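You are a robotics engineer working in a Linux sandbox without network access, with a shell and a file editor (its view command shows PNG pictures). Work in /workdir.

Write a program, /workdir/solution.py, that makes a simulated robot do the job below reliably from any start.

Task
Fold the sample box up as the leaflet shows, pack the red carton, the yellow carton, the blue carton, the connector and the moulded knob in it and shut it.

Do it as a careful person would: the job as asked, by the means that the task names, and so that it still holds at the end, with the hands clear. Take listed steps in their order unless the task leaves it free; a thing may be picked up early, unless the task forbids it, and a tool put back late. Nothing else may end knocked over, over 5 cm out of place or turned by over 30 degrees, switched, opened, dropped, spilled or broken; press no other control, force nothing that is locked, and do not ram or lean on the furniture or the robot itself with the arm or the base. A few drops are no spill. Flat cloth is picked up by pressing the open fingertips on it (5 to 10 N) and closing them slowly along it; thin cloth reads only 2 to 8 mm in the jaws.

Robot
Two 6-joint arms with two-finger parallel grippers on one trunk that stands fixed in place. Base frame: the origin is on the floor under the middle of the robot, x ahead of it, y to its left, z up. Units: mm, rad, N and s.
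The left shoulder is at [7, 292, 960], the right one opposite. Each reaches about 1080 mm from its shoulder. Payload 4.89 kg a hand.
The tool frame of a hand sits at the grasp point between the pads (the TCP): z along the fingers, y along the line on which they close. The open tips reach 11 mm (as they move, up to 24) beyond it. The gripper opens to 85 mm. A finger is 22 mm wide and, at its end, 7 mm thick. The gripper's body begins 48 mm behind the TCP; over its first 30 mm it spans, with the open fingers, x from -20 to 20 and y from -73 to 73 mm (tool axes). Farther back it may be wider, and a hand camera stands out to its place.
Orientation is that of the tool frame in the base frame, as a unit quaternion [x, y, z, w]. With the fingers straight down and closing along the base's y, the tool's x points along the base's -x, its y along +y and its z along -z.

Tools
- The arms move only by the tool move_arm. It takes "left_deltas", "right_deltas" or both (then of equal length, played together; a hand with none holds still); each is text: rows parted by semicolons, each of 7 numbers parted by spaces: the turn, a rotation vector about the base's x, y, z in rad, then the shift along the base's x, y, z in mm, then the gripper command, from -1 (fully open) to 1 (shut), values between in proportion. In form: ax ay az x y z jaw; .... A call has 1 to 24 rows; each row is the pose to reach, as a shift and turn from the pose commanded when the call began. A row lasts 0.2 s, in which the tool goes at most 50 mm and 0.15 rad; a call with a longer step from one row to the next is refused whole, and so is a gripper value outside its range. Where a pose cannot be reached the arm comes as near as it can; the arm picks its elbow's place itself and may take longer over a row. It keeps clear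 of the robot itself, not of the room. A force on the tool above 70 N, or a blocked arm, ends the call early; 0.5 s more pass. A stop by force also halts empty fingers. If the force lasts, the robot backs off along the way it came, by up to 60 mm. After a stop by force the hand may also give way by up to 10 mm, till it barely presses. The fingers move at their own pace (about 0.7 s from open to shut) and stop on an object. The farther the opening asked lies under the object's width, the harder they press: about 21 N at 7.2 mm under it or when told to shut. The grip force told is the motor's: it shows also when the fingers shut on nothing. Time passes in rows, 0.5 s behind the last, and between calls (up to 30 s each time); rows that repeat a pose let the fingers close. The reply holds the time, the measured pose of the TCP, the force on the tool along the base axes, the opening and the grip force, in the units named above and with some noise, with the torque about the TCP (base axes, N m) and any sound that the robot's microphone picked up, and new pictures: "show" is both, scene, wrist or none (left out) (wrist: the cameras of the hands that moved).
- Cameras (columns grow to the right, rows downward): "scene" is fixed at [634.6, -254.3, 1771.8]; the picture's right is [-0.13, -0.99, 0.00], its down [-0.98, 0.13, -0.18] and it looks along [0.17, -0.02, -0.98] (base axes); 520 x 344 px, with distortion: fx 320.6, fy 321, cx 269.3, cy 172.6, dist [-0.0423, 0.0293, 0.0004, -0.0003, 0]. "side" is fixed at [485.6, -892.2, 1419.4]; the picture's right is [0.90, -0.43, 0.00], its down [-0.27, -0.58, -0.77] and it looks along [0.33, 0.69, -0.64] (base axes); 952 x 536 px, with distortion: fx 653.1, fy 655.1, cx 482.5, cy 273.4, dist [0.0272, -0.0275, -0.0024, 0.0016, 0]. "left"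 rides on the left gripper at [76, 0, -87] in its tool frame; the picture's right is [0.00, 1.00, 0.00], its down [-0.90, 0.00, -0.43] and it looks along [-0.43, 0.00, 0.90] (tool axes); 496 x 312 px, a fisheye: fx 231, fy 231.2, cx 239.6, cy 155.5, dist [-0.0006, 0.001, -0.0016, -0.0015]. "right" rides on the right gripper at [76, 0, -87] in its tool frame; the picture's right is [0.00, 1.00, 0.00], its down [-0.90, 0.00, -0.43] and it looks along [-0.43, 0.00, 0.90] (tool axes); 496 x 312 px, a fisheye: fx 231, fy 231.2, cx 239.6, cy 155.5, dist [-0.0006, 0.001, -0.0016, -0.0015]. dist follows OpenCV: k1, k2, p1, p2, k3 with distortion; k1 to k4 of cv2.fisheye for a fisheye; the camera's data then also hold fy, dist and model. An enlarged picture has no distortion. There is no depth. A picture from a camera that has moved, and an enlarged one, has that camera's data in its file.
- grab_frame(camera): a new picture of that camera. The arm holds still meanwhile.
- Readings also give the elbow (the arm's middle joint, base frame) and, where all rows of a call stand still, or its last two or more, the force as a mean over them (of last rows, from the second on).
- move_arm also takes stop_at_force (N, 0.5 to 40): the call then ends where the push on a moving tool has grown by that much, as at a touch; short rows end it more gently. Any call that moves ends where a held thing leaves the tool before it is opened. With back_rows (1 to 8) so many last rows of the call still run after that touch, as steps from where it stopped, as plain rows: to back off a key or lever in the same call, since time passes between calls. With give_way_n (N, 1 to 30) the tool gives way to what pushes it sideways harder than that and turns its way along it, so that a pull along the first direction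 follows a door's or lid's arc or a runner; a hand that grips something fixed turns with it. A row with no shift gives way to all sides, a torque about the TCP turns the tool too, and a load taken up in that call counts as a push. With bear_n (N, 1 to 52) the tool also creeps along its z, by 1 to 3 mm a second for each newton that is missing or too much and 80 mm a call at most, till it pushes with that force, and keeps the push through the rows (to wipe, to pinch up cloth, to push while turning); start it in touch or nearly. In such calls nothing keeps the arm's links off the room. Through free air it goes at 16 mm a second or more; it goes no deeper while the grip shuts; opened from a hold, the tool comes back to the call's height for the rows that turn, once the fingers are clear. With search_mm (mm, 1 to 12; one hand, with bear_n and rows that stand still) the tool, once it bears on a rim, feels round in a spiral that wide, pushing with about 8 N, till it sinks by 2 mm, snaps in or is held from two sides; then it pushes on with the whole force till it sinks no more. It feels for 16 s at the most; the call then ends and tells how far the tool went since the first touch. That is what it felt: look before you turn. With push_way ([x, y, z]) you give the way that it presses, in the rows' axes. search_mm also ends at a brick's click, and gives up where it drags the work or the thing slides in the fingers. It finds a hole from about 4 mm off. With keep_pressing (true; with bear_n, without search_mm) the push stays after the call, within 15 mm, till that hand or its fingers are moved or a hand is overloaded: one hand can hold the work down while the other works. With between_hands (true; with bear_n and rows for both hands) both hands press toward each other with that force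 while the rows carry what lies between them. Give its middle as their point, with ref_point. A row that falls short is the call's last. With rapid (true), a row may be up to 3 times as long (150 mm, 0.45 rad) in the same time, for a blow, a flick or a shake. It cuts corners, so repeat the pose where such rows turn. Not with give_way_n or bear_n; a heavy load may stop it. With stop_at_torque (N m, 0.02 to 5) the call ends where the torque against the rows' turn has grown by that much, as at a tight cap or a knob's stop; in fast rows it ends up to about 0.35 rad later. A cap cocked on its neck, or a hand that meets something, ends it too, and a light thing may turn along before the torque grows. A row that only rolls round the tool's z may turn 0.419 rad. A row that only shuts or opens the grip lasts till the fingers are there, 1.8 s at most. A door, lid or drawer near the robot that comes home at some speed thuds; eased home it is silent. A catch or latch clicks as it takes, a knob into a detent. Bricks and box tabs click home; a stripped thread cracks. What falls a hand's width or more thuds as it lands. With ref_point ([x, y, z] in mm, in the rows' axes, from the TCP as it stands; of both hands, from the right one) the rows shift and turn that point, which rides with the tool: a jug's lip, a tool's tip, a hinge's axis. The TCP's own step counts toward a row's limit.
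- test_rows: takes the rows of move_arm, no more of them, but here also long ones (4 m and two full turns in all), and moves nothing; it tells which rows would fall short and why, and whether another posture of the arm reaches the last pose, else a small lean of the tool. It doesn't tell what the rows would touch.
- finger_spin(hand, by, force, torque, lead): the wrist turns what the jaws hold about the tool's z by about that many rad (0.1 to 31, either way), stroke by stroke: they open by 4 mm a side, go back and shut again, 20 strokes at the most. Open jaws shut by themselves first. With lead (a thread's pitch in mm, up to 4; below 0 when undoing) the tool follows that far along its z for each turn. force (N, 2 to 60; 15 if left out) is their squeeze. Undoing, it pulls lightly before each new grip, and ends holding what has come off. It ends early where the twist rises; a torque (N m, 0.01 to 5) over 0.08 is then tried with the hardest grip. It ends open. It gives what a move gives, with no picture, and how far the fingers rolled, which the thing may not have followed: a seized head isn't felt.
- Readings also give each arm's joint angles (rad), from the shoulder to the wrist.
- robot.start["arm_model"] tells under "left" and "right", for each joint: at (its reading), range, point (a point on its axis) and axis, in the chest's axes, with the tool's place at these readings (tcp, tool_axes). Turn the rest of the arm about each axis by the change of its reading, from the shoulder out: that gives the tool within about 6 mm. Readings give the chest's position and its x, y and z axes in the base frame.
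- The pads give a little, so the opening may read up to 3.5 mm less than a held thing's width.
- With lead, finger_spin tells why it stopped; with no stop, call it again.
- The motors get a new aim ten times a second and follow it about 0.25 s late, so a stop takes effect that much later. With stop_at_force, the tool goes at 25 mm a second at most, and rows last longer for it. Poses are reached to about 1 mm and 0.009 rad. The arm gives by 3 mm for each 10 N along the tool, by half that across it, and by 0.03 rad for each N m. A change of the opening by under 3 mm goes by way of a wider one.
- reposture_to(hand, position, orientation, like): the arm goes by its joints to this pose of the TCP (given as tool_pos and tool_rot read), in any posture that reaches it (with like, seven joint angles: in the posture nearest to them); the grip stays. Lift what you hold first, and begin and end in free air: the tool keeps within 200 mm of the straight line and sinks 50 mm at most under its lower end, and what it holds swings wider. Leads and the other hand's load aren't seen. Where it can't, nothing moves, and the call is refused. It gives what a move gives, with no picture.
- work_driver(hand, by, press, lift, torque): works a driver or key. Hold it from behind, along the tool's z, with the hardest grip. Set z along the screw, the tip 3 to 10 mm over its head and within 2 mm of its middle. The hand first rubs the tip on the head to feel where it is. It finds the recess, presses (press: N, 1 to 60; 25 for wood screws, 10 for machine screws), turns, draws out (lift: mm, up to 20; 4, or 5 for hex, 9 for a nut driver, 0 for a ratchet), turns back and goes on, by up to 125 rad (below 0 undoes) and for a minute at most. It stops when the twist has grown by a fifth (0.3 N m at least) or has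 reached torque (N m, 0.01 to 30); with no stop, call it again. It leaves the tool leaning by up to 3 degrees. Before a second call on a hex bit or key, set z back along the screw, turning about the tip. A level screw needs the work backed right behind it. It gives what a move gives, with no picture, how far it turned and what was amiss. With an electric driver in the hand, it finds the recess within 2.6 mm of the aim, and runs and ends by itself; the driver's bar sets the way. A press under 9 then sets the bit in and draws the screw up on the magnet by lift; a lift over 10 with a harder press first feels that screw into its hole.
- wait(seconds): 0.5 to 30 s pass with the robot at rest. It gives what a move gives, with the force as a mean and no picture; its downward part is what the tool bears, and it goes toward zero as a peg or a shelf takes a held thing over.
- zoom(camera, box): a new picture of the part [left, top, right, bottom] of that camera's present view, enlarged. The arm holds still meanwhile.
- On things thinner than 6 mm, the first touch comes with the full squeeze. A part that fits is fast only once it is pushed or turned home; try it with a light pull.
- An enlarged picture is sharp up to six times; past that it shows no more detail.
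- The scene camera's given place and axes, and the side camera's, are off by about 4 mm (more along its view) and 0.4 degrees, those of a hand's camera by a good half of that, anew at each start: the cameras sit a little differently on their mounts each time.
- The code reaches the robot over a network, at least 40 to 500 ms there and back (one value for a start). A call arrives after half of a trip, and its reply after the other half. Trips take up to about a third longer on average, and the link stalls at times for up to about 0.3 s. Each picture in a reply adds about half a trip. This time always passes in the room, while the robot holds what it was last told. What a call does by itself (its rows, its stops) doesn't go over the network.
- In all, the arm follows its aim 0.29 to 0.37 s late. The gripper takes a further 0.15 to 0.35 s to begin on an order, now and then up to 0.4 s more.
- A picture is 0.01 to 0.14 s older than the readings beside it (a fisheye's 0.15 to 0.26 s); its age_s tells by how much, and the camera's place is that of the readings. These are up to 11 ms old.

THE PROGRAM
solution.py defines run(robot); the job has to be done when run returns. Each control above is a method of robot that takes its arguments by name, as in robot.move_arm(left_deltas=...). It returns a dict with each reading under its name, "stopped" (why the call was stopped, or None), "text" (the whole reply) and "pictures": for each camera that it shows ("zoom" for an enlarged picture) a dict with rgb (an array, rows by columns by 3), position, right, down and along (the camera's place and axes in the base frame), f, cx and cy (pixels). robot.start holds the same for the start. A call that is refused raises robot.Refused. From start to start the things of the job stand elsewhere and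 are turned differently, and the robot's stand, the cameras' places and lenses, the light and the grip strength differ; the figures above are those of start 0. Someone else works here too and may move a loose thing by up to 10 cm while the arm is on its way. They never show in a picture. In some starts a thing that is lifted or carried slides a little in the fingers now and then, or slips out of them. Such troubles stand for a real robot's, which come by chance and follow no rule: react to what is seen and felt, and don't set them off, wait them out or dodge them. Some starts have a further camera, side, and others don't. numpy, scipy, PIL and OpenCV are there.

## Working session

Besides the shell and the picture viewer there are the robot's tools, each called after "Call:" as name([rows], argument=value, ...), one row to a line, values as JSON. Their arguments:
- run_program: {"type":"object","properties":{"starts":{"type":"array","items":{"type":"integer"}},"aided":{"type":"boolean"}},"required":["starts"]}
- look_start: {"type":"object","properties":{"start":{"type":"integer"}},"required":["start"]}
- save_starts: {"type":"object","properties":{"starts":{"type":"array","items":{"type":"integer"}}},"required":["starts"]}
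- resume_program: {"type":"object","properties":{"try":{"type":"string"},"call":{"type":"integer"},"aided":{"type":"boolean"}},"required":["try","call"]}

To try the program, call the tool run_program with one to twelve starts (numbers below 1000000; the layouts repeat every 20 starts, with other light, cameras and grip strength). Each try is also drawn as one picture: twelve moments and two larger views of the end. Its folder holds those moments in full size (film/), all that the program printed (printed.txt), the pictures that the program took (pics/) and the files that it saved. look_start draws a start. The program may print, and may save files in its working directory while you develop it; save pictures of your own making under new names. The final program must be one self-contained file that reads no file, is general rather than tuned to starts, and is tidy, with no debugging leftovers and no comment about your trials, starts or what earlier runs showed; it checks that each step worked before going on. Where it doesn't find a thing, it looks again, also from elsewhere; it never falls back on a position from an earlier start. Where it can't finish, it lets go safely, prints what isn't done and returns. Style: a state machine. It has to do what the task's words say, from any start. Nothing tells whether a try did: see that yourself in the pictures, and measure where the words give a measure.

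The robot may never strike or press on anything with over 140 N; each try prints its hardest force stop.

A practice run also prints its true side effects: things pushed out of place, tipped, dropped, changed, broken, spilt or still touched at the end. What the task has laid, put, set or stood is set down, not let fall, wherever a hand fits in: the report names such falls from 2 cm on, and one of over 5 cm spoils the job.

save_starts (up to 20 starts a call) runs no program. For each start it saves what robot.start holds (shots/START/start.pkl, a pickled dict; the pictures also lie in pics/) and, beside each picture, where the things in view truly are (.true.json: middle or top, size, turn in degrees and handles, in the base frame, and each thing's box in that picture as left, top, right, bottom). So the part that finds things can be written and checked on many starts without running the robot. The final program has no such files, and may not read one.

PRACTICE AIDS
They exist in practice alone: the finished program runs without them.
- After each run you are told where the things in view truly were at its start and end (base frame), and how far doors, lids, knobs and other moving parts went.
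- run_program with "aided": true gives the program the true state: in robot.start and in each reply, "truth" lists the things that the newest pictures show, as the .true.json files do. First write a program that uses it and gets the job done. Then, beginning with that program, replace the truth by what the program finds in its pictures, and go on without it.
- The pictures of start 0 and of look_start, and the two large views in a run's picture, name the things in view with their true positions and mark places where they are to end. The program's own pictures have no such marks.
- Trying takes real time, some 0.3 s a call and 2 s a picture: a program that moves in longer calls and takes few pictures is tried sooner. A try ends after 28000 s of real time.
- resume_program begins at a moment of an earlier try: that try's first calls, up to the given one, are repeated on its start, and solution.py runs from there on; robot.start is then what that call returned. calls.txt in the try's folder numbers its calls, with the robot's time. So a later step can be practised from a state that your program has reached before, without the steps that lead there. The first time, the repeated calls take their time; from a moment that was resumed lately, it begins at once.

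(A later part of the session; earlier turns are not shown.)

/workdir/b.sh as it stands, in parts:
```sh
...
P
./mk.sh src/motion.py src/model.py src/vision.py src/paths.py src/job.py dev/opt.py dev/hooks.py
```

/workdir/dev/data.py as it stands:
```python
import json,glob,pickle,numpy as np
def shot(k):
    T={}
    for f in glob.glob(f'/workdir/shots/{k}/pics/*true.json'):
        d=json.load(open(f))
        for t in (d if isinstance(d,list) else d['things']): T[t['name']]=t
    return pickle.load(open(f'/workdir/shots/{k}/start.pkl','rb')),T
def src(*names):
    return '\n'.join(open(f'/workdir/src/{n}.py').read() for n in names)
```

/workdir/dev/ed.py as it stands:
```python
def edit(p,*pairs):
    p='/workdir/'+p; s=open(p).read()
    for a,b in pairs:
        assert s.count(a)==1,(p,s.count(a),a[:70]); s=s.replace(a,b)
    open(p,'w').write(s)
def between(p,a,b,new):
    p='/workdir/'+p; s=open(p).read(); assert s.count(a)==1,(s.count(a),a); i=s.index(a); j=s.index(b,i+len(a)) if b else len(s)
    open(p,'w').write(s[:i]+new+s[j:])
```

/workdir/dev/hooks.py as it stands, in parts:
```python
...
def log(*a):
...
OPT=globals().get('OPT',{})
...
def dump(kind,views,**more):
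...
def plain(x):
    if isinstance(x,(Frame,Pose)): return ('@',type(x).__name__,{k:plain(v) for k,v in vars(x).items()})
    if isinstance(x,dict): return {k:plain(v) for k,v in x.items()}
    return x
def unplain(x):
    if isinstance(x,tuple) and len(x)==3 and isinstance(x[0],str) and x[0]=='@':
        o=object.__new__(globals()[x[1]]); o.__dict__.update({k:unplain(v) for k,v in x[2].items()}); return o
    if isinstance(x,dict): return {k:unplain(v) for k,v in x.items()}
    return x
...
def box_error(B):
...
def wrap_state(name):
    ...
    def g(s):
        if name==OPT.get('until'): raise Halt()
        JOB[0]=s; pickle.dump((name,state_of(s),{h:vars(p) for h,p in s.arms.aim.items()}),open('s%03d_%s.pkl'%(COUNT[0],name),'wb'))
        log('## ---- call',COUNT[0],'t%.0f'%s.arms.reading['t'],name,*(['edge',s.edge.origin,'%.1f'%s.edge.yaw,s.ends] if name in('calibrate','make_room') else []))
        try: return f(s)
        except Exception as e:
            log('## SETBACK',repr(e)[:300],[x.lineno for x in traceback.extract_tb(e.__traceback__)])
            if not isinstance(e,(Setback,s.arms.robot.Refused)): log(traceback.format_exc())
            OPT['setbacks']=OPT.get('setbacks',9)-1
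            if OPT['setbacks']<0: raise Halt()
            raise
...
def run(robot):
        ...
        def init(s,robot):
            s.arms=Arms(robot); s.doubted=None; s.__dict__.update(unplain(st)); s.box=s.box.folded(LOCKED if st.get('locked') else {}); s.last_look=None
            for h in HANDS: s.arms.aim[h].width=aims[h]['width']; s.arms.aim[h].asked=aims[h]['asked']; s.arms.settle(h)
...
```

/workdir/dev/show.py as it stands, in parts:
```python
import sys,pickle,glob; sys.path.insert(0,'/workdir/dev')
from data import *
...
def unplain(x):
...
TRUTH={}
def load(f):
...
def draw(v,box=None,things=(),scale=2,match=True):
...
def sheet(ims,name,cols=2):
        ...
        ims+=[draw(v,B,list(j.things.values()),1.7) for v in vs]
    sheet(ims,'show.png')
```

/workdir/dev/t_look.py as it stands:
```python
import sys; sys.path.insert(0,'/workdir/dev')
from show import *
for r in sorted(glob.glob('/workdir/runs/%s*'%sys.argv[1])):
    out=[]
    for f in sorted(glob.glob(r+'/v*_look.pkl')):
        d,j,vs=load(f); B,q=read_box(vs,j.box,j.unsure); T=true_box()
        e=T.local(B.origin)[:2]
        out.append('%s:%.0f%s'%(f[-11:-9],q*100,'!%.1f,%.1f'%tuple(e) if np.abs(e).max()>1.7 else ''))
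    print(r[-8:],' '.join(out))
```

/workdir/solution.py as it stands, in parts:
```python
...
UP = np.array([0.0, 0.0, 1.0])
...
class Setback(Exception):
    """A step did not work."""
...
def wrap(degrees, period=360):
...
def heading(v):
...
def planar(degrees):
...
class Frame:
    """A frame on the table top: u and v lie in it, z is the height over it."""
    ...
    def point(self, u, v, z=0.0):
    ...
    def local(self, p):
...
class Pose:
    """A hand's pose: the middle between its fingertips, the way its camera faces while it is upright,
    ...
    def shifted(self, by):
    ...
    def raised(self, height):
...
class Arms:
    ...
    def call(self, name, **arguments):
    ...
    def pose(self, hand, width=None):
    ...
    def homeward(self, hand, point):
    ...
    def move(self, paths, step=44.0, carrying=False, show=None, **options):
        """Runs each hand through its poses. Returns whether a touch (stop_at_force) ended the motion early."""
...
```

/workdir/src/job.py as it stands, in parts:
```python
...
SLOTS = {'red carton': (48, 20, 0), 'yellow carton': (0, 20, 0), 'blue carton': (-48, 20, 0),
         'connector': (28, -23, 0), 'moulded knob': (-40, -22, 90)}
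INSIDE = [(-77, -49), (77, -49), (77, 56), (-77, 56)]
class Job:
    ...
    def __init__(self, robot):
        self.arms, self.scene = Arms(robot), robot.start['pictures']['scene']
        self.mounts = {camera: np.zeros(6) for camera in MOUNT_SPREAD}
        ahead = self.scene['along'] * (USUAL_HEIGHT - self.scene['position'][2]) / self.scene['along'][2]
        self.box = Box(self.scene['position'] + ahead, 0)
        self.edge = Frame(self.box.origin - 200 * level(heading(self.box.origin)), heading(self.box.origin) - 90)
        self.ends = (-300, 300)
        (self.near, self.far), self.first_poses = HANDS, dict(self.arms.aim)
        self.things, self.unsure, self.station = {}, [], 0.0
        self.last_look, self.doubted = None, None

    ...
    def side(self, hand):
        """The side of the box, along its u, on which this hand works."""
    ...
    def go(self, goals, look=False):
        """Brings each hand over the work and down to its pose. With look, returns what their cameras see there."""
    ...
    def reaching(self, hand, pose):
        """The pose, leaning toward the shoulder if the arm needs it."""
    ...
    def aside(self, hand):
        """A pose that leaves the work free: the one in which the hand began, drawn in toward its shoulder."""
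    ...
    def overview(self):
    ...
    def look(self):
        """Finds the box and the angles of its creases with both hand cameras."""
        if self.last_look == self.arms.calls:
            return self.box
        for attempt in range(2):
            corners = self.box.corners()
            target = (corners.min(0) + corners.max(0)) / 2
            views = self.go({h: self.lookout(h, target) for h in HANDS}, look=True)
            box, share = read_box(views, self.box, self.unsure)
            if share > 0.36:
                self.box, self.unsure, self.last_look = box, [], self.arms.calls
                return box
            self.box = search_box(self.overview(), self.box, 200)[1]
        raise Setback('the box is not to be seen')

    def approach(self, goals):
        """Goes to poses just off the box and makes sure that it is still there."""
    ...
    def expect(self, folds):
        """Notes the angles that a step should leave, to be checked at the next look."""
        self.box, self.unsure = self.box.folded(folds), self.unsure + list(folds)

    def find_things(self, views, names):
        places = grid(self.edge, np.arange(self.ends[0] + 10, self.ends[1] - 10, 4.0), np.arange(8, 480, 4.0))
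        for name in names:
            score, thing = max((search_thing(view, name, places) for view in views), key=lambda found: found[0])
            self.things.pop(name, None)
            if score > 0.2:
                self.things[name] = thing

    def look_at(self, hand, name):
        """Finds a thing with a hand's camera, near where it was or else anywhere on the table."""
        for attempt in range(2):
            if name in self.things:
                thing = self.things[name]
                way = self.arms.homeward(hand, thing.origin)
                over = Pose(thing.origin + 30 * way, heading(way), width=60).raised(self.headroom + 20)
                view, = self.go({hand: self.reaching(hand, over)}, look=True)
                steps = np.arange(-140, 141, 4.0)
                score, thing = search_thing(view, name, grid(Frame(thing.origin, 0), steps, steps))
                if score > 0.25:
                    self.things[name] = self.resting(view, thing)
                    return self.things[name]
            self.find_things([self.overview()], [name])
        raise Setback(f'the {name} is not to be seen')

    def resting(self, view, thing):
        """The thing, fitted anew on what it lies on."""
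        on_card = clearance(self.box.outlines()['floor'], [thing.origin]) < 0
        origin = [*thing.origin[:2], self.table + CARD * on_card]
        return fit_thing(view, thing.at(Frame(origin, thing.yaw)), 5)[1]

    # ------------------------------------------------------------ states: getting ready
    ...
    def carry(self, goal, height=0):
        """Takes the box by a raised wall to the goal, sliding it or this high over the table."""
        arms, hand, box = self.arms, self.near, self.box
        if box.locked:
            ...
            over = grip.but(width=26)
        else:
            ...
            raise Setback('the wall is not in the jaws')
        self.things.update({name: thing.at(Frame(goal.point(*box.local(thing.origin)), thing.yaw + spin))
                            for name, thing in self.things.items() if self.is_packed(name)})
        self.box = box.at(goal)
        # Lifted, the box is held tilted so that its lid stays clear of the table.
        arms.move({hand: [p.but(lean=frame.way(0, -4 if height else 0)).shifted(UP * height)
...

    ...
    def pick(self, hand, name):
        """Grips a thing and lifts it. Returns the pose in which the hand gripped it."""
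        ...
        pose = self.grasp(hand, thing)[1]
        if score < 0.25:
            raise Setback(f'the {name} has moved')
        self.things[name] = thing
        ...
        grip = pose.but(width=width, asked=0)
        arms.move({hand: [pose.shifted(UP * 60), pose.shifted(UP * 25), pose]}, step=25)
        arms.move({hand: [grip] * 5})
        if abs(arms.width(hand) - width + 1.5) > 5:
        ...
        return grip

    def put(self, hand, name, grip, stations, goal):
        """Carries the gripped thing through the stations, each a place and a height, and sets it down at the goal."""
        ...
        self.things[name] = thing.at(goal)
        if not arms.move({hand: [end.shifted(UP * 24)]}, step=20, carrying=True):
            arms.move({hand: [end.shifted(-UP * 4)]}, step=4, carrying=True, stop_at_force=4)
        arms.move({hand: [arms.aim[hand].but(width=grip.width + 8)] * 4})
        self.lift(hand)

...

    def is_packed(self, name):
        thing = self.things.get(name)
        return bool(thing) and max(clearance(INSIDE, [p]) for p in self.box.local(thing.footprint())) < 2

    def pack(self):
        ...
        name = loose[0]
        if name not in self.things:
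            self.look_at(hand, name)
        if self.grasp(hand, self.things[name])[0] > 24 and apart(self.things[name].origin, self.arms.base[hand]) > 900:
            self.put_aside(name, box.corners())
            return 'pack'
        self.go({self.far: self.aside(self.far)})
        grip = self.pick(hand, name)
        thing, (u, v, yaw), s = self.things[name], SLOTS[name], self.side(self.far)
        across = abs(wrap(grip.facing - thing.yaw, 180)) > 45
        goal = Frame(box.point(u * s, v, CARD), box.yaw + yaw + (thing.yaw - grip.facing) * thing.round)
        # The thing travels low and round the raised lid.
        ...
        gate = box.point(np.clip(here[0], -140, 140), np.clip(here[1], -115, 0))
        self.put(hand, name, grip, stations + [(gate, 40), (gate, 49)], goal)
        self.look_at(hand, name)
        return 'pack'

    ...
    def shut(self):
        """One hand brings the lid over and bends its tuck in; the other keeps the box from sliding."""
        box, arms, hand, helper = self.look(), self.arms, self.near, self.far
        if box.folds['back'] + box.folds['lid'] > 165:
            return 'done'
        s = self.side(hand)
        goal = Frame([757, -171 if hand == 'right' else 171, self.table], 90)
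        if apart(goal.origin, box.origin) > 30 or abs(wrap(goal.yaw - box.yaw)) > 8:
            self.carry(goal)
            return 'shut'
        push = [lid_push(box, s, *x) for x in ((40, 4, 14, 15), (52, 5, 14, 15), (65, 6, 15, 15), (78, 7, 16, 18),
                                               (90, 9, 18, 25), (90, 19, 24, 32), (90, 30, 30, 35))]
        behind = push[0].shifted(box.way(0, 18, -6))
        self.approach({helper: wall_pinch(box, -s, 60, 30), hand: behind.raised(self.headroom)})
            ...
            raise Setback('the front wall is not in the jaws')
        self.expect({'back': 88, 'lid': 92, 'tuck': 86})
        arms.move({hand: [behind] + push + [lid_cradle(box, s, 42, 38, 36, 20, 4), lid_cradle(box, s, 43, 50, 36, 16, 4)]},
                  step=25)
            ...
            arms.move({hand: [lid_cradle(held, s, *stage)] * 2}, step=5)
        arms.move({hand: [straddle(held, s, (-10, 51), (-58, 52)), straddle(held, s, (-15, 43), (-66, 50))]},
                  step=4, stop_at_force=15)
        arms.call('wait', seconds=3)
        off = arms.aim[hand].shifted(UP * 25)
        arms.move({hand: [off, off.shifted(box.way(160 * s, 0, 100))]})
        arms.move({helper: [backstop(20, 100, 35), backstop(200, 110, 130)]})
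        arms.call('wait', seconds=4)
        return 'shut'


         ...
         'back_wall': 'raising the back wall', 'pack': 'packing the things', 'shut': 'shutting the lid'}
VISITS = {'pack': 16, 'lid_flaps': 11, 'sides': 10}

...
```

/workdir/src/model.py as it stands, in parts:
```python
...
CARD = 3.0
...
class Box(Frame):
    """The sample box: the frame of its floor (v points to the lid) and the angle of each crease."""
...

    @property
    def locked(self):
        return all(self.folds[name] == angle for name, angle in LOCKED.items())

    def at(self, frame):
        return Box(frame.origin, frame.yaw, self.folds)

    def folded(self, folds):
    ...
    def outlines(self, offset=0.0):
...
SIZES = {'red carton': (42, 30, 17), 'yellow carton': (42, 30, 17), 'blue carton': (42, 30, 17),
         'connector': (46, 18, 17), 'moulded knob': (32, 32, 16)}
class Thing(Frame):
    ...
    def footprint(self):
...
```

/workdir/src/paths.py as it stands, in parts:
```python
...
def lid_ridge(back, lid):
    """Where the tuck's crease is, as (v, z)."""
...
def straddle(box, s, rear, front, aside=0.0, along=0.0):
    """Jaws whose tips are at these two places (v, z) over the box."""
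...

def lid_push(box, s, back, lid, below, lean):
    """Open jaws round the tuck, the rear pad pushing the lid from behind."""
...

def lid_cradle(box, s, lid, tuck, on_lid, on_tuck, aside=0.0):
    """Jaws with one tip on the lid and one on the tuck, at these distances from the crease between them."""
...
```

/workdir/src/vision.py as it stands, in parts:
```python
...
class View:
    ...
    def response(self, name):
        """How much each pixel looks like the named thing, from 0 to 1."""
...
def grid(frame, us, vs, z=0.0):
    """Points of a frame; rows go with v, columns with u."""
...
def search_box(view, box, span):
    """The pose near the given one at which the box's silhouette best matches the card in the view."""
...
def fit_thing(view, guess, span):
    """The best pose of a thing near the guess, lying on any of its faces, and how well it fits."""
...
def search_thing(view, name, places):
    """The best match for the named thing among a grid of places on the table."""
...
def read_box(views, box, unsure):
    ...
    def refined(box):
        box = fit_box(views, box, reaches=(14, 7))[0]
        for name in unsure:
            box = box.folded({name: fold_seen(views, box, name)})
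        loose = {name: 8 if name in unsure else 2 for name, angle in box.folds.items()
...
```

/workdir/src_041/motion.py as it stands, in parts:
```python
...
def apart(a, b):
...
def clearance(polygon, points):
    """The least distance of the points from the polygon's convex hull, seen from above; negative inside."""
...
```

```bash
cd /workdir && cat > dev/t_things.py <<'E'
import sys; sys.path.insert(0,'/workdir/dev')
from show import *
from collections import defaultdict
res=defaultdict(list); ims=[]
for f in sorted(glob.glob('/workdir/runs/%s*/v*_search.pkl'%sys.argv[1])+glob.glob('/workdir/runs/%s*/v*_fit.pkl'%sys.argv[1])):
    d=pickle.load(open(f,'rb')); name=d.get('name') or d['guess'][2]['name']
    if sys.argv[2] not in name: continue
    d,j,(v,)=load(f); T=TRUTH.get(name)
    if not T: continue
    if d['kind']=='search':
        c=d['places']; n=np.round([np.linalg.norm(c[0,-1]-c[0,0])/4,np.linalg.norm(c[-1,0]-c[0,0])/4]).astype(int)+1
        P=c[0,0]+np.linspace(0,1,n[0])[None,:,None]*(c[0,-1]-c[0,0])+np.linspace(0,1,n[1])[:,None,None]*(c[-1,0]-c[0,0])
        q,t=search_thing(v,name,P); kind=('wide '+('scene' if v.camera=='scene' else 'hand')) if n[0]>80 else 'near'
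    else:
        g=unplain(d['guess']); q,t=fit_thing(v,g,8); kind='fit'
    e=apart(t.origin,T['centre']) if t else 999
    inbox=clearance(j.box.outlines()['floor'],[T['centre']])<0
    res[kind+(' in' if inbox else '')].append('%.0f%s'%(q*100,'!%.0f(%s:%s)'%(e,f.split('start')[1].split('/')[0],f.split('/v')[1][:3]) if e>4 else ''))
    if len(sys.argv)>3 and kind in('near','fit') and (e>4 or q<0.35) and len(ims)<12:
        ims+=[draw(v,None,[t] if t else [],1),np.repeat((v.response(name)*255).astype(np.uint8)[...,None],3,2)]
for k,v in res.items(): print(k,' '.join(v))
if ims: sheet(ims,'show.png',4)
E
time python3 dev/t_things.py 041 knob 1
```

```text
wide scene 85 87 90 93 91 82 88 84 87 86 79 85
wide hand 60 27!230(0:016) 62 41!653(101:016) 81 30!200(102:016) 68 41!127(103:016) 29!266(104:015) 27!311(104:016) 24 40!677(105:016) 64 37!111(106:016) 72 46!172(107:016) 25!336(110:015) 40!211(110:016) 27!394(14:015) 27!254(14:016) 35!402(15:015) 27!255(15:016) 59 29!168(19:016)
near 58 60 59 46 36!149(107:073) 64 54 55
fit 58 35 60 38 59 34 46 28 35 18 64 40 54 24 55 25
near in 38!145(0:072) 44 41 43!148(106:076) 40 44 41!4(14:072) 38!144(15:081)
fit in 40 44 41 39 40 44 41!4(14:073) 37!5(15:082)
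real	0m4.997s
user	0m4.491s
sys	0m0.281s
```

View /workdir/pics/show.png

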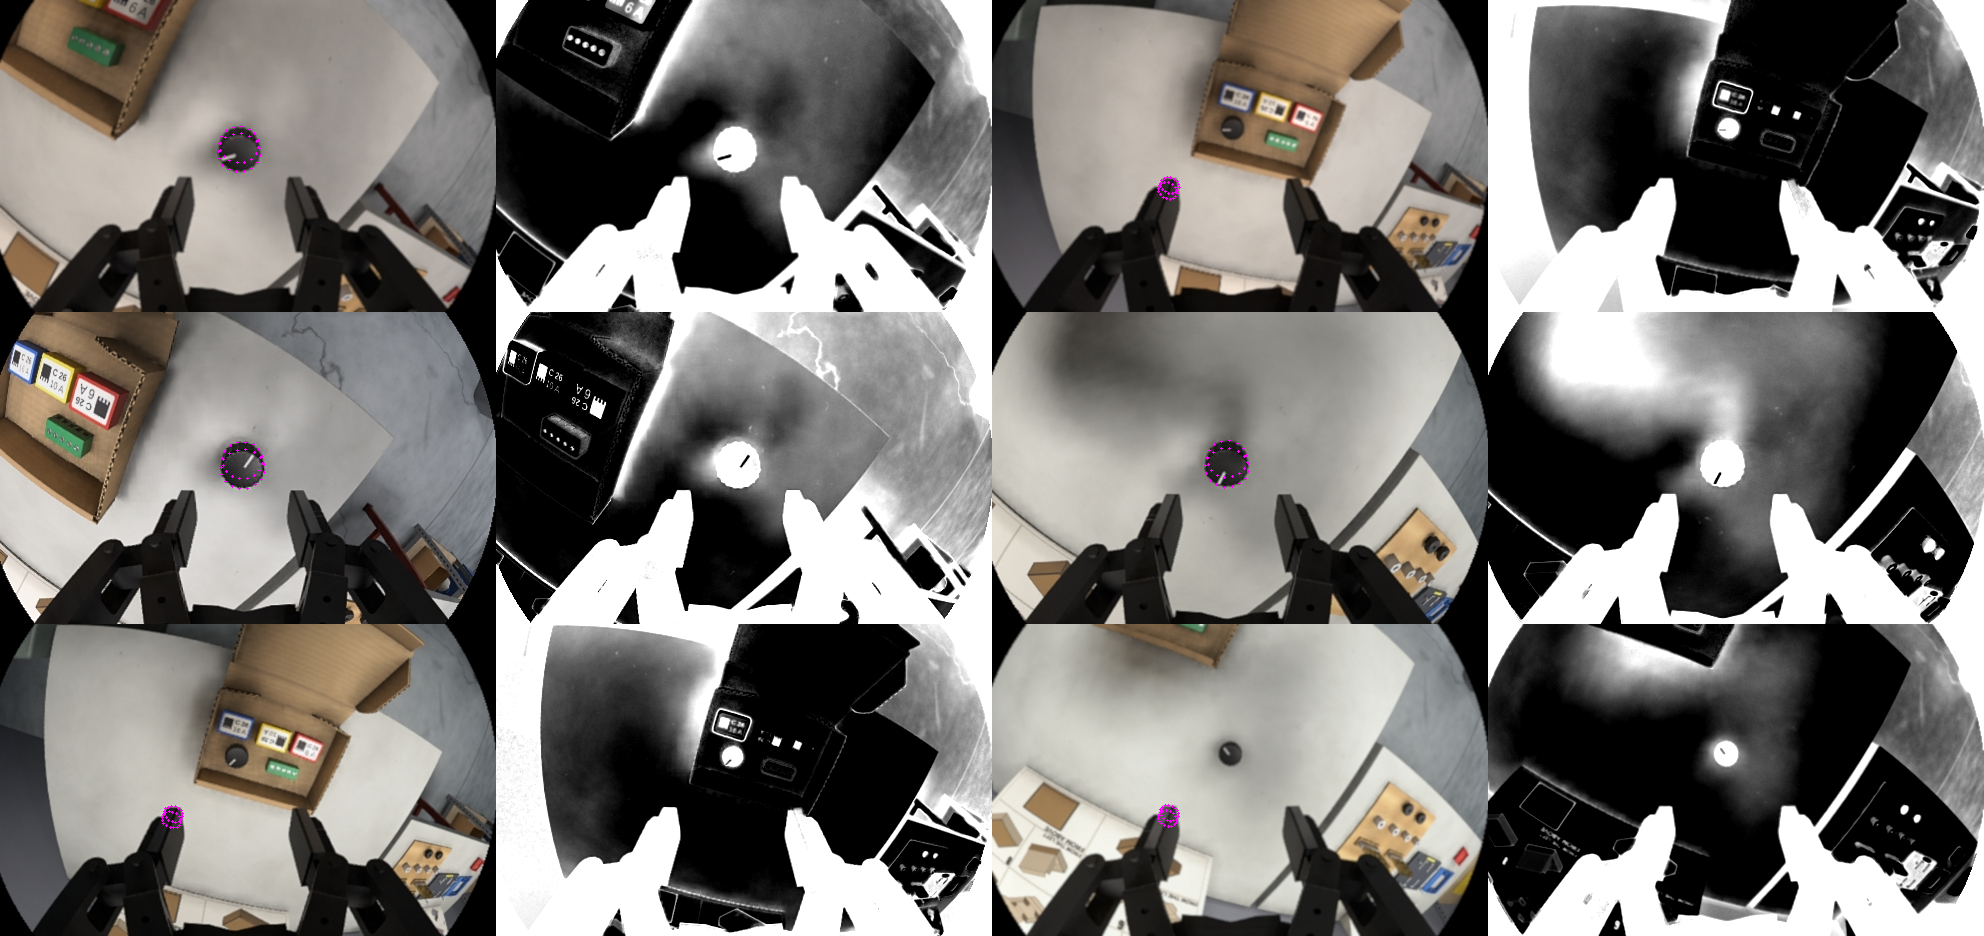

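```bash
cd /workdir && cat > /tmp/e3.py <<'E'
exec(open('/workdir/dev/ed.py').read())
between('src/vision.py',"        if 'knob' in name:\n","        amount = {","""        if 'knob' in name:
            around = cv2.morphologyEx(self.brightness, cv2.MORPH_CLOSE, np.ones((65, 65), np.uint8))
            grey = np.clip(2 - 6 * (self.brightness - self.colour.min(2)) / (self.brightness + 0.25), 0, 1)
            dark = np.clip((0.85 - self.brightness / around) / 0.4, 0, 1) * grey
            # The fingers are dark too, but belong to far larger patches.
            patches = ndimage.label((dark > 0.75) | (self.brightness < 0.2))[0]
            large = (np.bincount(patches.ravel()) > 4000)[patches] & (patches > 0)
            return dark * ~ndimage.binary_dilation(large, iterations=4)
""")
E
python3 /tmp/e3.py; python3 dev/t_things.py 041 knob 1; for n in red yellow blue conn; do echo == $n; python3 dev/t_things.py 041 $n; done
```

```text
wide scene 90 88 94 96 94 91 91 90 91 87 88 87
wide hand 78 19!541(0:016) 75 45!653(101:016) 89 26!498(102:016) 83 20!431(103:016) 24!204(104:015) 15!487(104:016) 56 35!677(105:016) 79 21!495(106:016) 82 23!486(107:016) 31!479(110:015) 18!526(110:016) 18!447(14:015) 24!441(14:016) 35!403(15:015) 25!489(15:016) 76 20!457(19:016)
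near 67 76 76 71 64 78 73 76
fit 67 61 76 66 76 65 70 63 64 62 78 68 73 57 77 63
near in 38 49 40 42 48 40 40 32
fit in 38 49 40 43 48 40 40 34
== red
wide scene 49 44 50 49 54 54 55 56 66 54 46 55
wide hand 46!7(0:003) 67 6!258(101:003) 65 31 6!630(102:004) 10!9(103:003) 49 5!54(104:003) 5!393(104:004) 6!132(105:003) 5!581(105:004) 6!87(106:003) 18!32(106:004) 8!179(107:003) 63 56 48 38 11!39(14:004) 43 53 8!184(19:003) 65
near 60 72 69 60 63 60 68 62 68
fit 60 63 71 68 68 74 60 70 63 61 60 63 68 75 61 58 69 73
near in 63 71 71 66 62 70 64 72
fit in 63 72 71 66 62 70 65 72
== yellow
wide scene 19 15!8(101:005) 28 28 33 29 33 33 41 34 19 36!4(19:005)
wide hand 0!999(0:006) 20 4!319(101:006) 33 23!5(102:006) 46 4!86(103:006) 55 20!14(104:006) 51 5!231(105:006) 41 4!223(106:006) 51 16!13(107:006) 18 5!206(110:006) 51 5!63(14:006) 31 19!5(15:006) 52 3!138(19:006) 38
near 34 46 55 42 54 37 38 70 66
fit 34 48 46 47 55 60 42 11!39(106:057) 54 47 37 52 38 53 70 63 67 66
near in 43 46 61 59 53 70 48 72
fit in 43 46 61 59 53 71 48 72
== blue
wide scene 38 29 31 35 40 25 40 34 38 44 23!13(15:008) 48
wide hand 6!289(0:009) 40 6!190(101:009) 30!6(101:010) 19!8(102:009) 45 6!349(103:009) 46 5!175(104:009) 52 7!155(105:009) 8!585(105:010) 5!59(106:009) 45 4!142(107:009) 42 13!27(110:009) 46 5!231(14:009) 50 7!136(15:009) 53 6!272(19:009) 48
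near 40 52 48 46 36 49 45 44
fit 40 55 52 70 48 65 46 66 36 56 49 67 45 63 44 74
near in 55 55 55 50 50 59 59 55
fit in 55 55 55 50 50 60 59 55
== conn
wide scene 48 37 53 53 57 48 43 67 57 43 49 59
wide hand 22!16(0:012) 3!171(0:013) 40 46 53 0!999(102:013) 14!35(103:012) 7!16(103:013) 59 31!12(104:013) 42 4!295(105:013) 22 0!999(106:013) 25!15(107:012) 2!92(107:013) 51 0!999(110:013) 5!680(14:012) 4!147(14:013) 39 4!207(15:013) 60 0!999(19:013)
near 40 40 50 42 39 44 45 45 61
fit 40 52 40 57 50 66 43 53 40 52 44 41 45 44 45 54 61 58
near in 52 51 47 47 46 50 50 46
fit in 52 51 47 47 46 51 50 47
```

```bash
cd /workdir && cat > /tmp/e4.py <<'E'
exec(open('/workdir/dev/ed.py').read())
between('src/paths.py','def lid_push(','def lid_cradle(','''def lid_push(box, s, way):
    """Open jaws round the tuck, the rear pad pushing the lid from behind till it slopes this way."""
    back = min(90, box.folds['back'] + 0.92 * (way - box.lid_slope))
    below, lean = np.interp(way, [57, 99, 120], [14, 18, 30]), np.interp(way, [71, 85, 109, 120], [15, 18, 32, 35])
    off = CARD / 2 + below * np.tan(np.radians(max(0, 90 - way - lean)))
    rear = lid_ridge(back, way - back) - below * planar(way) + off * planar(way - 90)
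    return straddle(box, s, rear, rear + 60 * planar(180 - lean), 8)


''')
edit('src/model.py',("    def at(self, frame):\n        return Box(","""    @property
    def lid_slope(self):
        \"\"\"0 while the lid lies flat and open, 180 when it is shut.\"\"\"
        return self.folds['back'] + self.folds['lid']

    def at(self, frame):
        return Box("""))
edit('src/vision.py',("""        for name in unsure:
            box = box.folded""","""        for name in unsure * (2 if 'lid' in unsure else 1):
            box = box.folded"""))
edit('src/job.py',
 ("""                self.box, self.unsure, self.last_look = box, [], self.arms.calls
                return box
            self.box = search_box(self.overview(), self.box, 200)[1]
        raise Setback('the box is not to be seen')
""","""                self.place_box(box)
                self.unsure, self.last_look = [], self.arms.calls
                return box
            self.place_box(search_box(self.overview(), self.box, 200)[1])
        raise Setback('the box is not to be seen')

    def place_box(self, box):
        \"\"\"Notes where the box is, and with it the things that lie in it.\"\"\"
        for name in filter(self.is_inside, SIZES):
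            thing = self.things[name]
            self.things[name] = thing.at(Frame(box.point(*self.box.local(thing.origin)),
                                               thing.yaw + box.yaw - self.box.yaw))
        self.box = box
"""),
 ("""        self.things.update({name: thing.at(Frame(goal.point(*box.local(thing.origin)), thing.yaw + spin))
                            for name, thing in self.things.items() if self.is_packed(name)})
        self.box = box.at(goal)
""","        self.place_box(box.at(goal))\n"),
 ("self.things, self.unsure, self.station = {}, [], 0.0","self.things, self.unsure, self.station, self.tries = {}, [], 0.0, Counter()"),
 ("            if score > 0.2:\n","            if score > 0.12:\n"),
 ("""                thing = self.things[name]
                way = self.arms.homeward(hand, thing.origin)
                over = Pose(thing.origin + 30 * way, heading(way), width=60).raised(self.headroom + 20)
                view, = self.go({hand: self.reaching(hand, over)}, look=True)
                steps = np.arange(-140, 141, 4.0)
                score, thing = search_thing(view, name, grid(Frame(thing.origin, 0), steps, steps))
                if score > 0.25:
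                    self.things[name] = self.resting(view, thing)
                    return self.things[name]
            self.find_things([self.overview()], [name])
        raise Setback(f'the {name} is not to be seen')

    def resting(self, view, thing):
        \"\"\"The thing, fitted anew on what it lies on.\"\"\"
        on_card = clearance(self.box.outlines()['floor'], [thing.origin]) < 0
        origin = [*thing.origin[:2], self.table + CARD * on_card]
        return fit_thing(view, thing.at(Frame(origin, thing.yaw)), 5)[1]
""","""                place = self.things[name].origin
                if self.spot(self.view_over(hand, place), name, place):
                    return self.things[name]
            self.find_things([self.overview()], [name])
        raise Setback(f'the {name} is not to be seen')

    def view_over(self, hand, place):
        way = self.arms.homeward(hand, place)
        over = Pose(place + 30 * way, heading(way), width=60).raised(self.headroom + 20)
        return self.go({hand: self.reaching(hand, over)}, look=True)[0]

    def spot(self, view, name, place):
        \"\"\"Whether the view shows the thing round this place. If so it is noted, on the table or on the box's floor.\"\"\"
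        steps = np.arange(-140, 141, 4.0)
        score, thing = search_thing(view, name, grid(Frame(place, 0), steps, steps))
        if score < 0.22:
            self.things.pop(name)
            return False
        on_card = clearance(self.box.outlines()['floor'], [thing.origin]) < 0
        origin = [*thing.origin[:2], self.table + CARD * on_card]
        self.things[name] = fit_thing(view, thing.at(Frame(origin, thing.yaw)), 5)[1]
        return True
"""),
 ("        if score < 0.25:\n","        if score < 0.22:\n"),
 ("""        arms.move({hand: [pose.shifted(UP * 60), pose.shifted(UP * 25), pose]}, step=25)
""","""        arms.move({hand: [pose.shifted(UP * 60)] + [pose.shifted(UP * (thing.size[2] + 4))] * 2}, step=25)
        if arms.move({hand: [pose]}, step=5, stop_at_force=8):
            raise Setback(f'a finger has met something at the {name}')
"""),
 ("""        if not arms.move({hand: [end.shifted(UP * 24)]}, step=20, carrying=True):
            arms.move({hand: [end.shifted(-UP * 4)]}, step=4, carrying=True, stop_at_force=4)
""","""        arms.move({hand: [end.shifted(UP * 24)]}, step=20, carrying=True)
        arms.move({hand: [end.shifted(-UP * 4)]}, step=4, carrying=True, stop_at_force=4)
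"""),
 ("""    def is_packed(self, name):
        thing = self.things.get(name)
        return bool(thing) and max(clearance(INSIDE, [p]) for p in self.box.local(thing.footprint())) < 2
""","""    def is_inside(self, name):
        return name in self.things and clearance(INSIDE, [self.box.local(self.things[name].origin)]) < -5

    def is_packed(self, name):
        \"\"\"Whether the thing lies in its place in the box, or at least in the box when it will not go there.\"\"\"
        if not self.is_inside(name):
            return False
        u, v, _ = SLOTS[name]
        return self.tries[name] > 2 or apart(self.things[name].origin, self.box.point(u * self.side(self.far), v)) < 12
"""),
 ("""        self.go({self.far: self.aside(self.far)})
        grip = self.pick(hand, name)
""","""        self.go({self.far: self.aside(self.far)})
        self.tries[name] += self.is_inside(name) + (name not in self.tries)
        grip = self.pick(hand, name)
"""),
 ("        across = abs(wrap(grip.facing - thing.yaw, 180)) > 45\n        goal","        goal"),
 ("""        self.put(hand, name, grip, stations + [(gate, 40), (gate, 49)], goal)
        self.look_at(hand, name)
""","""        self.put(hand, name, grip, [(thing.origin, 30)] if self.is_inside(name) else stations + [(gate, 40), (gate, 52)],
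                 goal)
        view = self.view_over(hand, box.origin)
        for packed in list(filter(self.is_inside, SIZES)):
            self.spot(view, packed, box.point(0, 0, CARD))
"""),
 ("""        if name not in self.things:
            self.look_at(hand, name)
""","""        if name not in self.things:
            self.look_at(hand, name)
            return 'pack'
"""),
 ("""        if box.folds['back'] + box.folds['lid'] > 165:
            return 'done'
        s = self.side(hand)
        goal = Frame([757, -171 if hand == 'right' else 171, self.table], 90)
""","""        if box.lid_slope > 171:
            return 'done'
        s = self.side(hand)
        if box.lid_slope > 140:
            self.approach({hand: straddle(box, s, (-10, 85), (-58, 86)), helper: self.aside(helper)})
            self.press_lid(hand, box)
            return 'shut'
        # Here both arms have room to work across the box.
        goal = Frame([757, -171 if hand == 'right' else 171, self.table], 90)
        goal = Frame(goal.origin + self.edge.way(0, max(0, 95 - self.edge.local(goal.origin)[1])), goal.yaw)
"""),
 ("""        push = [lid_push(box, s, *x) for x in ((40, 4, 14, 15), (52, 5, 14, 15), (65, 6, 15, 15), (78, 7, 16, 18),
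                                               (90, 9, 18, 25), (90, 19, 24, 32), (90, 30, 30, 35))]
""","""        push = [lid_push(box, s, way) for way in np.linspace(box.lid_slope, max(box.lid_slope, 120), 8)]
"""),
 ("""        arms.move({hand: [straddle(held, s, (-10, 51), (-58, 52)), straddle(held, s, (-15, 43), (-66, 50))]},
                  step=4, stop_at_force=15)
        arms.call('wait', seconds=3)
        off = arms.aim[hand].shifted(UP * 25)
        arms.move({hand: [off, off.shifted(box.way(160 * s, 0, 100))]})
        arms.move({helper: [backstop(20, 100, 35), backstop(200, 110, 130)]})
        arms.call('wait', seconds=4)
        return 'shut'
""","""        self.press_lid(hand, held)
        arms.move({helper: [backstop(20, 100, 35), backstop(200, 110, 130)]})
        arms.call('wait', seconds=4)
        return 'shut'

    def press_lid(self, hand, box):
        \"\"\"Presses the lid home, its tuck being in, and takes the hand away.\"\"\"
        arms, s = self.arms, self.side(hand)
        self.expect({'back': 88, 'lid': 92, 'tuck': 86})
        arms.move({hand: [straddle(box, s, (-10, 51), (-58, 52)), straddle(box, s, (-15, 43), (-66, 50))]},
                  step=4, stop_at_force=15)
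        arms.call('wait', seconds=3)
        off = arms.aim[hand].shifted(UP * 25)
        arms.move({hand: [off, off.shifted(box.way(160 * s, 0, 100))]})
"""),
 ("        self.expect({'back': 88, 'lid': 92, 'tuck': 86})\n        arms.move({hand: [behind]","        self.expect({'back': 50, 'lid': 35, 'tuck': 50})\n        arms.move({hand: [behind]"),
 ("self.box, self.unsure = self.box.folded(folds), self.unsure + list(folds)","self.box, self.unsure = self.box.folded(folds), list(dict.fromkeys(self.unsure + list(folds)))"),
 ("VISITS = {'pack': 16,","VISITS = {'pack': 20,"))
edit('dev/hooks.py',("s.doubted=None; s.__dict__","s.doubted=None; s.tries=Counter(); s.__dict__"),
 ("    if isinstance(x,dict): return {k:plain(v)","    if type(x) is dict: return {k:plain(v)"),
 ("    if isinstance(x,dict): return {k:unplain(v)","    if type(x) is dict: return {k:unplain(v)"),
 ("        try: return f(s)\n","""        try:
            if OPT.get('scene') and name!=OPT.get('was') and name not in('find','calibrate','make_room'):
                v=s.overview(); dump('scene',[v]); q,B=search_box(v,s.box,200); log('## scene q%.2f'%q,box_error(B)[:30])
            OPT['was']=name
            return f(s)
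"""))
E
python3 /tmp/e4.py; ./b.sh "dict(help=1,setbacks=4,scene=1)"; python3 -m pyflakes solution.py 2>/dev/null | head
```

```text
(no output)
```

Call:
run_program(starts=[102,103,105,19,8,9,11,12,13,16,17,18], aided=true)

```text
start 102: the program ran to its end; ended at 109 s after 39 calls; force stops 0; side effects: none; picture: runs/042_start102/film.png
truly, at the start (base frame, mm): sample box middle [653.0, 363.0, 741.0], turned -25.0 degrees; red carton middle [876.0, 150.0, 748.0], turned -112.0 degrees; sample box inside top [654.0, 365.0, 743.0], turned -25.0 degrees; yellow carton middle [916.0, 305.0, 748.0], turned -161.0 degrees; blue carton middle [835.0, 339.0, 748.0], turned 31.0 degrees; connector middle [505.0, 520.0, 748.0], turned -82.0 degrees; moulded knob middle [565.0, 613.0, 748.0], turned 91.0 degrees; spacer sleeve middle [424.0, 797.0, 756.0], turned -45.0 degrees; black thumb nut middle [352.0, 796.0, 754.0], turned -135.0 degrees; sample box left back ear middle [592.0, 485.0, 741.0], turned to 0.0 degrees (shut 90.0, open 0.0); short brush strip middle [445.0, 856.0, 779.0], turned -45.0 degrees; spacer sleeve middle [385.0, 835.0, 756.0], turned -45.0 degrees; sample box left lid wing middle [636.0, 556.0, 741.0], turned to 0.0 degrees (shut 90.0, open 0.0); sample box left side middle [556.0, 409.0, 741.0], turned to 0.0 degrees (shut 90.0, open 0.0); black thumb nut middle [309.0, 840.0, 754.0], turned -135.0 degrees; sample box inner wall middle [598.0, 243.0, 741.0], turned to -0.0 degrees (shut 90.0, open 0.0)
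truly, at the end (base frame, mm): sample box middle [557.0, 290.0, 742.0], turned -49.0 degrees; red carton middle [876.0, 150.0, 748.0], turned -112.0 degrees; sample box inside top [558.0, 291.0, 743.0], turned -49.0 degrees; yellow carton middle [916.0, 305.0, 748.0], turned -161.0 degrees; blue carton middle [835.0, 339.0, 748.0], turned 31.0 degrees; connector middle [505.0, 520.0, 748.0], turned -82.0 degrees; moulded knob middle [565.0, 613.0, 748.0], turned 91.0 degrees; sample box back wall middle [621.0, 346.0, 742.0], turned to 0.0 degrees (shut 90.0, open 0.0); sample box right side middle [628.0, 210.0, 741.0], turned to 0.0 degrees (shut 90.0, open 0.0); sample box right back ear middle [691.0, 265.0, 742.0], turned to 1.1 degrees (shut 90.0, open 0.0); sample box left front ear middle [422.0, 314.0, 742.0], turned to 0.3 degrees (shut 90.0, open 0.0); sample box left side middle [487.0, 371.0, 742.0], turned to -0.0 degrees (shut 90.0, open 0.0); sample box front wall middle [493.0, 234.0, 742.0], turned to 0.2 degrees (shut 90.0, open 0.0); sample box right front ear middle [563.0, 153.0, 742.0], turned to 1.1 degrees (shut 90.0, open 0.0); sample box lid middle [681.0, 399.0, 742.0], turned to -0.0 degrees (shut 90.0, open 0.0); sample box wall top middle [475.0, 219.0, 742.0], turned to 0.0 degrees (shut 90.0, open 0.0)
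truly, parts that move: sample box left back ear turns from 90 (shut) to 0 (open) degrees: 0 at the start, 0 to 0 on the way, 0 at the end; sample box left lid wing turns from 90 (shut) to 0 (open) degrees: 0 at the start, 0 to 0 on the way, 0 at the end; sample box left side turns from 90 (shut) to 0 (open) degrees: 0 at the start, -0.1 to 0 on the way, -0 at the end; sample box inner wall turns from 90 (shut) to 0 (open) degrees: -0 at the start, -0 to -0 on the way, -0 at the end; sample box back wall turns from 90 (shut) to 0 (open) degrees: -0 at the start, -0 to 0.1 on the way, 0 at the end; sample box front wall turns from 90 (shut) to 0 (open) degrees: -0 at the start, -0 to 0.2 on the way, 0.2 at the end; sample box wall top turns from 90 (shut) to 0 (open) degrees: -0 at the start, -0 to -0 on the way, 0 at the end; sample box right side turns from 90 (shut) to 0 (open) degrees: 0 at the start, -0.1 to 0.1 on the way, 0 at the end
Trouble in raising the sides: a pose is out of reach
Trouble in raising the sides: a pose is out of reach
Trouble in raising the sides: a pose is out of reach
Trouble in raising the sides: a pose is out of reach

start 103: the program ran to its end; ended at 734 s after 259 calls; force stops 0; side effects: none; picture: runs/042_start103/film.png
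truly, at the start (base frame, mm): sample box middle [717.0, -214.0, 741.0], turned -106.0 degrees; red carton middle [642.0, -416.0, 748.0], turned -159.0 degrees; sample box inside top [719.0, -215.0, 743.0], turned -106.0 degrees; yellow carton middle [781.0, -428.0, 748.0], turned 6.0 degrees; blue carton middle [956.0, -425.0, 748.0], turned -113.0 degrees; connector middle [716.0, 45.0, 748.0], turned -91.0 degrees; moulded knob middle [855.0, 23.0, 748.0], turned -172.0 degrees; sample box right front ear middle [605.0, -294.0, 741.0], turned to -0.0 degrees (shut 90.0, open 0.0); sample box left front ear middle [663.0, -88.0, 741.0], turned to -0.0 degrees (shut 90.0, open 0.0); sample box inner wall middle [590.0, -179.0, 741.0], turned to -0.0 degrees (shut 90.0, open 0.0); sample box wall top middle [613.0, -185.0, 741.0], turned to -0.0 degrees (shut 90.0, open 0.0); sample box right side middle [689.0, -318.0, 741.0], turned to 0.0 degrees (shut 90.0, open 0.0); sample box front wall middle [636.0, -191.0, 741.0], turned to -0.0 degrees (shut 90.0, open 0.0); sample box left side middle [746.0, -111.0, 741.0], turned to 0.0 degrees (shut 90.0, open 0.0); sample box right back ear middle [770.0, -340.0, 741.0], turned to 0.0 degrees (shut 90.0, open 0.0); sample box left back ear middle [827.0, -134.0, 741.0], turned to 0.0 degrees (shut 90.0, open 0.0)
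truly, at the end (base frame, mm): sample box middle [761.0, -171.0, 741.0], turned 90.0 degrees; red carton middle [740.0, -125.0, 751.0], turned -93.0 degrees; sample box inside top [759.0, -171.0, 743.0], turned 90.0 degrees; yellow carton middle [742.0, -176.0, 751.0], turned 89.0 degrees; blue carton middle [744.0, -219.0, 751.0], turned -90.0 degrees; connector middle [784.0, -145.0, 751.0], turned -90.0 degrees; moulded knob middle [785.0, -212.0, 751.0], turned 158.0 degrees; sample box right lid wing middle [757.0, -89.0, 772.0], turned to 90.0 degrees (shut 90.0, open 0.0); sample box left lid wing middle [756.0, -254.0, 772.0], turned to 88.6 degrees (shut 90.0, open 0.0); sample box right back ear middle [700.0, -107.0, 762.0], turned to 89.2 degrees (shut 90.0, open 0.0); sample box right side middle [761.0, -84.0, 762.0], turned to 88.9 degrees (shut 90.0, open 0.0); sample box left side middle [760.0, -258.0, 762.0], turned to 88.9 degrees (shut 90.0, open 0.0); sample box left back ear middle [699.0, -234.0, 762.0], turned to 89.2 degrees (shut 90.0, open 0.0); sample box lid middle [753.0, -171.0, 787.0], turned to 88.9 degrees (shut 90.0, open 0.0); sample box back wall middle [695.0, -171.0, 762.0], turned to 86.5 degrees (shut 90.0, open 0.0); sample box right front ear middle [822.0, -111.0, 762.0], turned to 89.5 degrees (shut 90.0, open 0.0)
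truly, parts that move: sample box right front ear turns from 90 (shut) to 0 (open) degrees: -0 at the start, -7.4 to 138.7 on the way, 89.5 at the end; sample box left front ear turns from 90 (shut) to 0 (open) degrees: -0 at the start, -8 to 143.1 on the way, 89.5 at the end; sample box inner wall turns from 90 (shut) to 0 (open) degrees: -0 at the start, -0 to 121.7 on the way, 99.2 at the end; sample box wall top turns from 90 (shut) to 0 (open) degrees: -0 at the start, -0 to 89.4 on the way, 79.6 at the end; sample box right side turns from 90 (shut) to 0 (open) degrees: 0 at the start, 0 to 137.9 on the way, 88.9 at the end; sample box front wall turns from 90 (shut) to 0 (open) degrees: -0 at the start, -0.1 to 91.7 on the way, 89.4 at the end; sample box left side turns from 90 (shut) to 0 (open) degrees: 0 at the start, -0.2 to 138.1 on the way, 88.9 at the end; sample box right back ear turns from 90 (shut) to 0 (open) degrees: 0 at the start, -7.4 to 144.6 on the way, 89.2 at the end
Trouble in packing the things: the moulded knob is not in the jaws
The box is folded, packed and shut.

start 105: the program ran to its end; ended at 710 s after 245 calls; force stops 0; side effects: none; picture: runs/042_start105/film.png
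truly, at the start (base frame, mm): sample box middle [744.0, -167.0, 741.0], turned -65.0 degrees; red carton middle [838.0, -485.0, 748.0], turned 11.0 degrees; sample box inside top [746.0, -166.0, 743.0], turned -65.0 degrees; yellow carton middle [968.0, -483.0, 748.0], turned -162.0 degrees; blue carton middle [689.0, -434.0, 748.0], turned -20.0 degrees; connector middle [722.0, 81.0, 748.0], turned 4.0 degrees; moulded knob middle [682.0, 30.0, 748.0], turned -99.0 degrees; sample box left side middle [700.0, -69.0, 741.0], turned to 0.0 degrees (shut 90.0, open 0.0); sample box left front ear middle [621.0, -106.0, 741.0], turned to -0.0 degrees (shut 90.0, open 0.0); sample box left back ear middle [776.0, -35.0, 741.0], turned to 0.0 degrees (shut 90.0, open 0.0); sample box left lid wing middle [855.0, -9.0, 741.0], turned to 0.0 degrees (shut 90.0, open 0.0); sample box front wall middle [667.0, -202.0, 741.0], turned to -0.0 degrees (shut 90.0, open 0.0); sample box wall top middle [646.0, -212.0, 741.0], turned to -0.0 degrees (shut 90.0, open 0.0); sample box back wall middle [821.0, -131.0, 741.0], turned to -0.0 degrees (shut 90.0, open 0.0); sample box inner wall middle [624.0, -222.0, 741.0], turned to 0.0 degrees (shut 90.0, open 0.0); sample box lid middle [894.0, -98.0, 741.0], turned to -0.0 degrees (shut 90.0, open 0.0)
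truly, at the end (base frame, mm): sample box middle [760.0, -171.0, 741.0], turned 90.0 degrees; red carton middle [741.0, -125.0, 751.0], turned 90.0 degrees; sample box inside top [758.0, -171.0, 743.0], turned 90.0 degrees; yellow carton middle [740.0, -171.0, 751.0], turned -90.0 degrees; blue carton middle [740.0, -219.0, 751.0], turned 89.0 degrees; connector middle [785.0, -144.0, 751.0], turned 90.0 degrees; moulded knob middle [784.0, -210.0, 751.0], turned -129.0 degrees; sample box left lid wing middle [755.0, -252.0, 768.0], turned to 91.4 degrees (shut 90.0, open 0.0); sample box right lid wing middle [756.0, -89.0, 768.0], turned to 90.3 degrees (shut 90.0, open 0.0); sample box left back ear middle [699.0, -234.0, 762.0], turned to 89.3 degrees (shut 90.0, open 0.0); sample box left side middle [760.0, -258.0, 762.0], turned to 89.2 degrees (shut 90.0, open 0.0); sample box right back ear middle [699.0, -107.0, 762.0], turned to 89.3 degrees (shut 90.0, open 0.0); sample box right side middle [760.0, -84.0, 762.0], turned to 89.2 degrees (shut 90.0, open 0.0); sample box lid middle [753.0, -171.0, 783.0], turned to 92.9 degrees (shut 90.0, open 0.0); sample box back wall middle [695.0, -171.0, 762.0], turned to 86.8 degrees (shut 90.0, open 0.0); sample box left front ear middle [821.0, -232.0, 762.0], turned to 89.5 degrees (shut 90.0, open 0.0)
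truly, parts that move: sample box left side turns from 90 (shut) to 0 (open) degrees: 0 at the start, -0.1 to 136.8 on the way, 89.2 at the end; sample box left front ear turns from 90 (shut) to 0 (open) degrees: -0 at the start, -5.2 to 140.9 on the way, 89.5 at the end; sample box left back ear turns from 90 (shut) to 0 (open) degrees: 0 at the start, -5.1 to 146.1 on the way, 89.3 at the end; sample box left lid wing turns from 90 (shut) to 0 (open) degrees: 0 at the start, 0 to 158.5 on the way, 91.4 at the end; sample box front wall turns from 90 (shut) to 0 (open) degrees: -0 at the start, -0.1 to 91.1 on the way, 89.3 at the end; sample box wall top turns from 90 (shut) to 0 (open) degrees: -0 at the start, -0 to 92.1 on the way, 85.9 at the end; sample box back wall turns from 90 (shut) to 0 (open) degrees: -0 at the start, -0.5 to 90.6 on the way, 86.8 at the end; sample box inner wall turns from 90 (shut) to 0 (open) degrees: 0 at the start, 0 to 107.1 on the way, 93.1 at the end
The box is folded, packed and shut.

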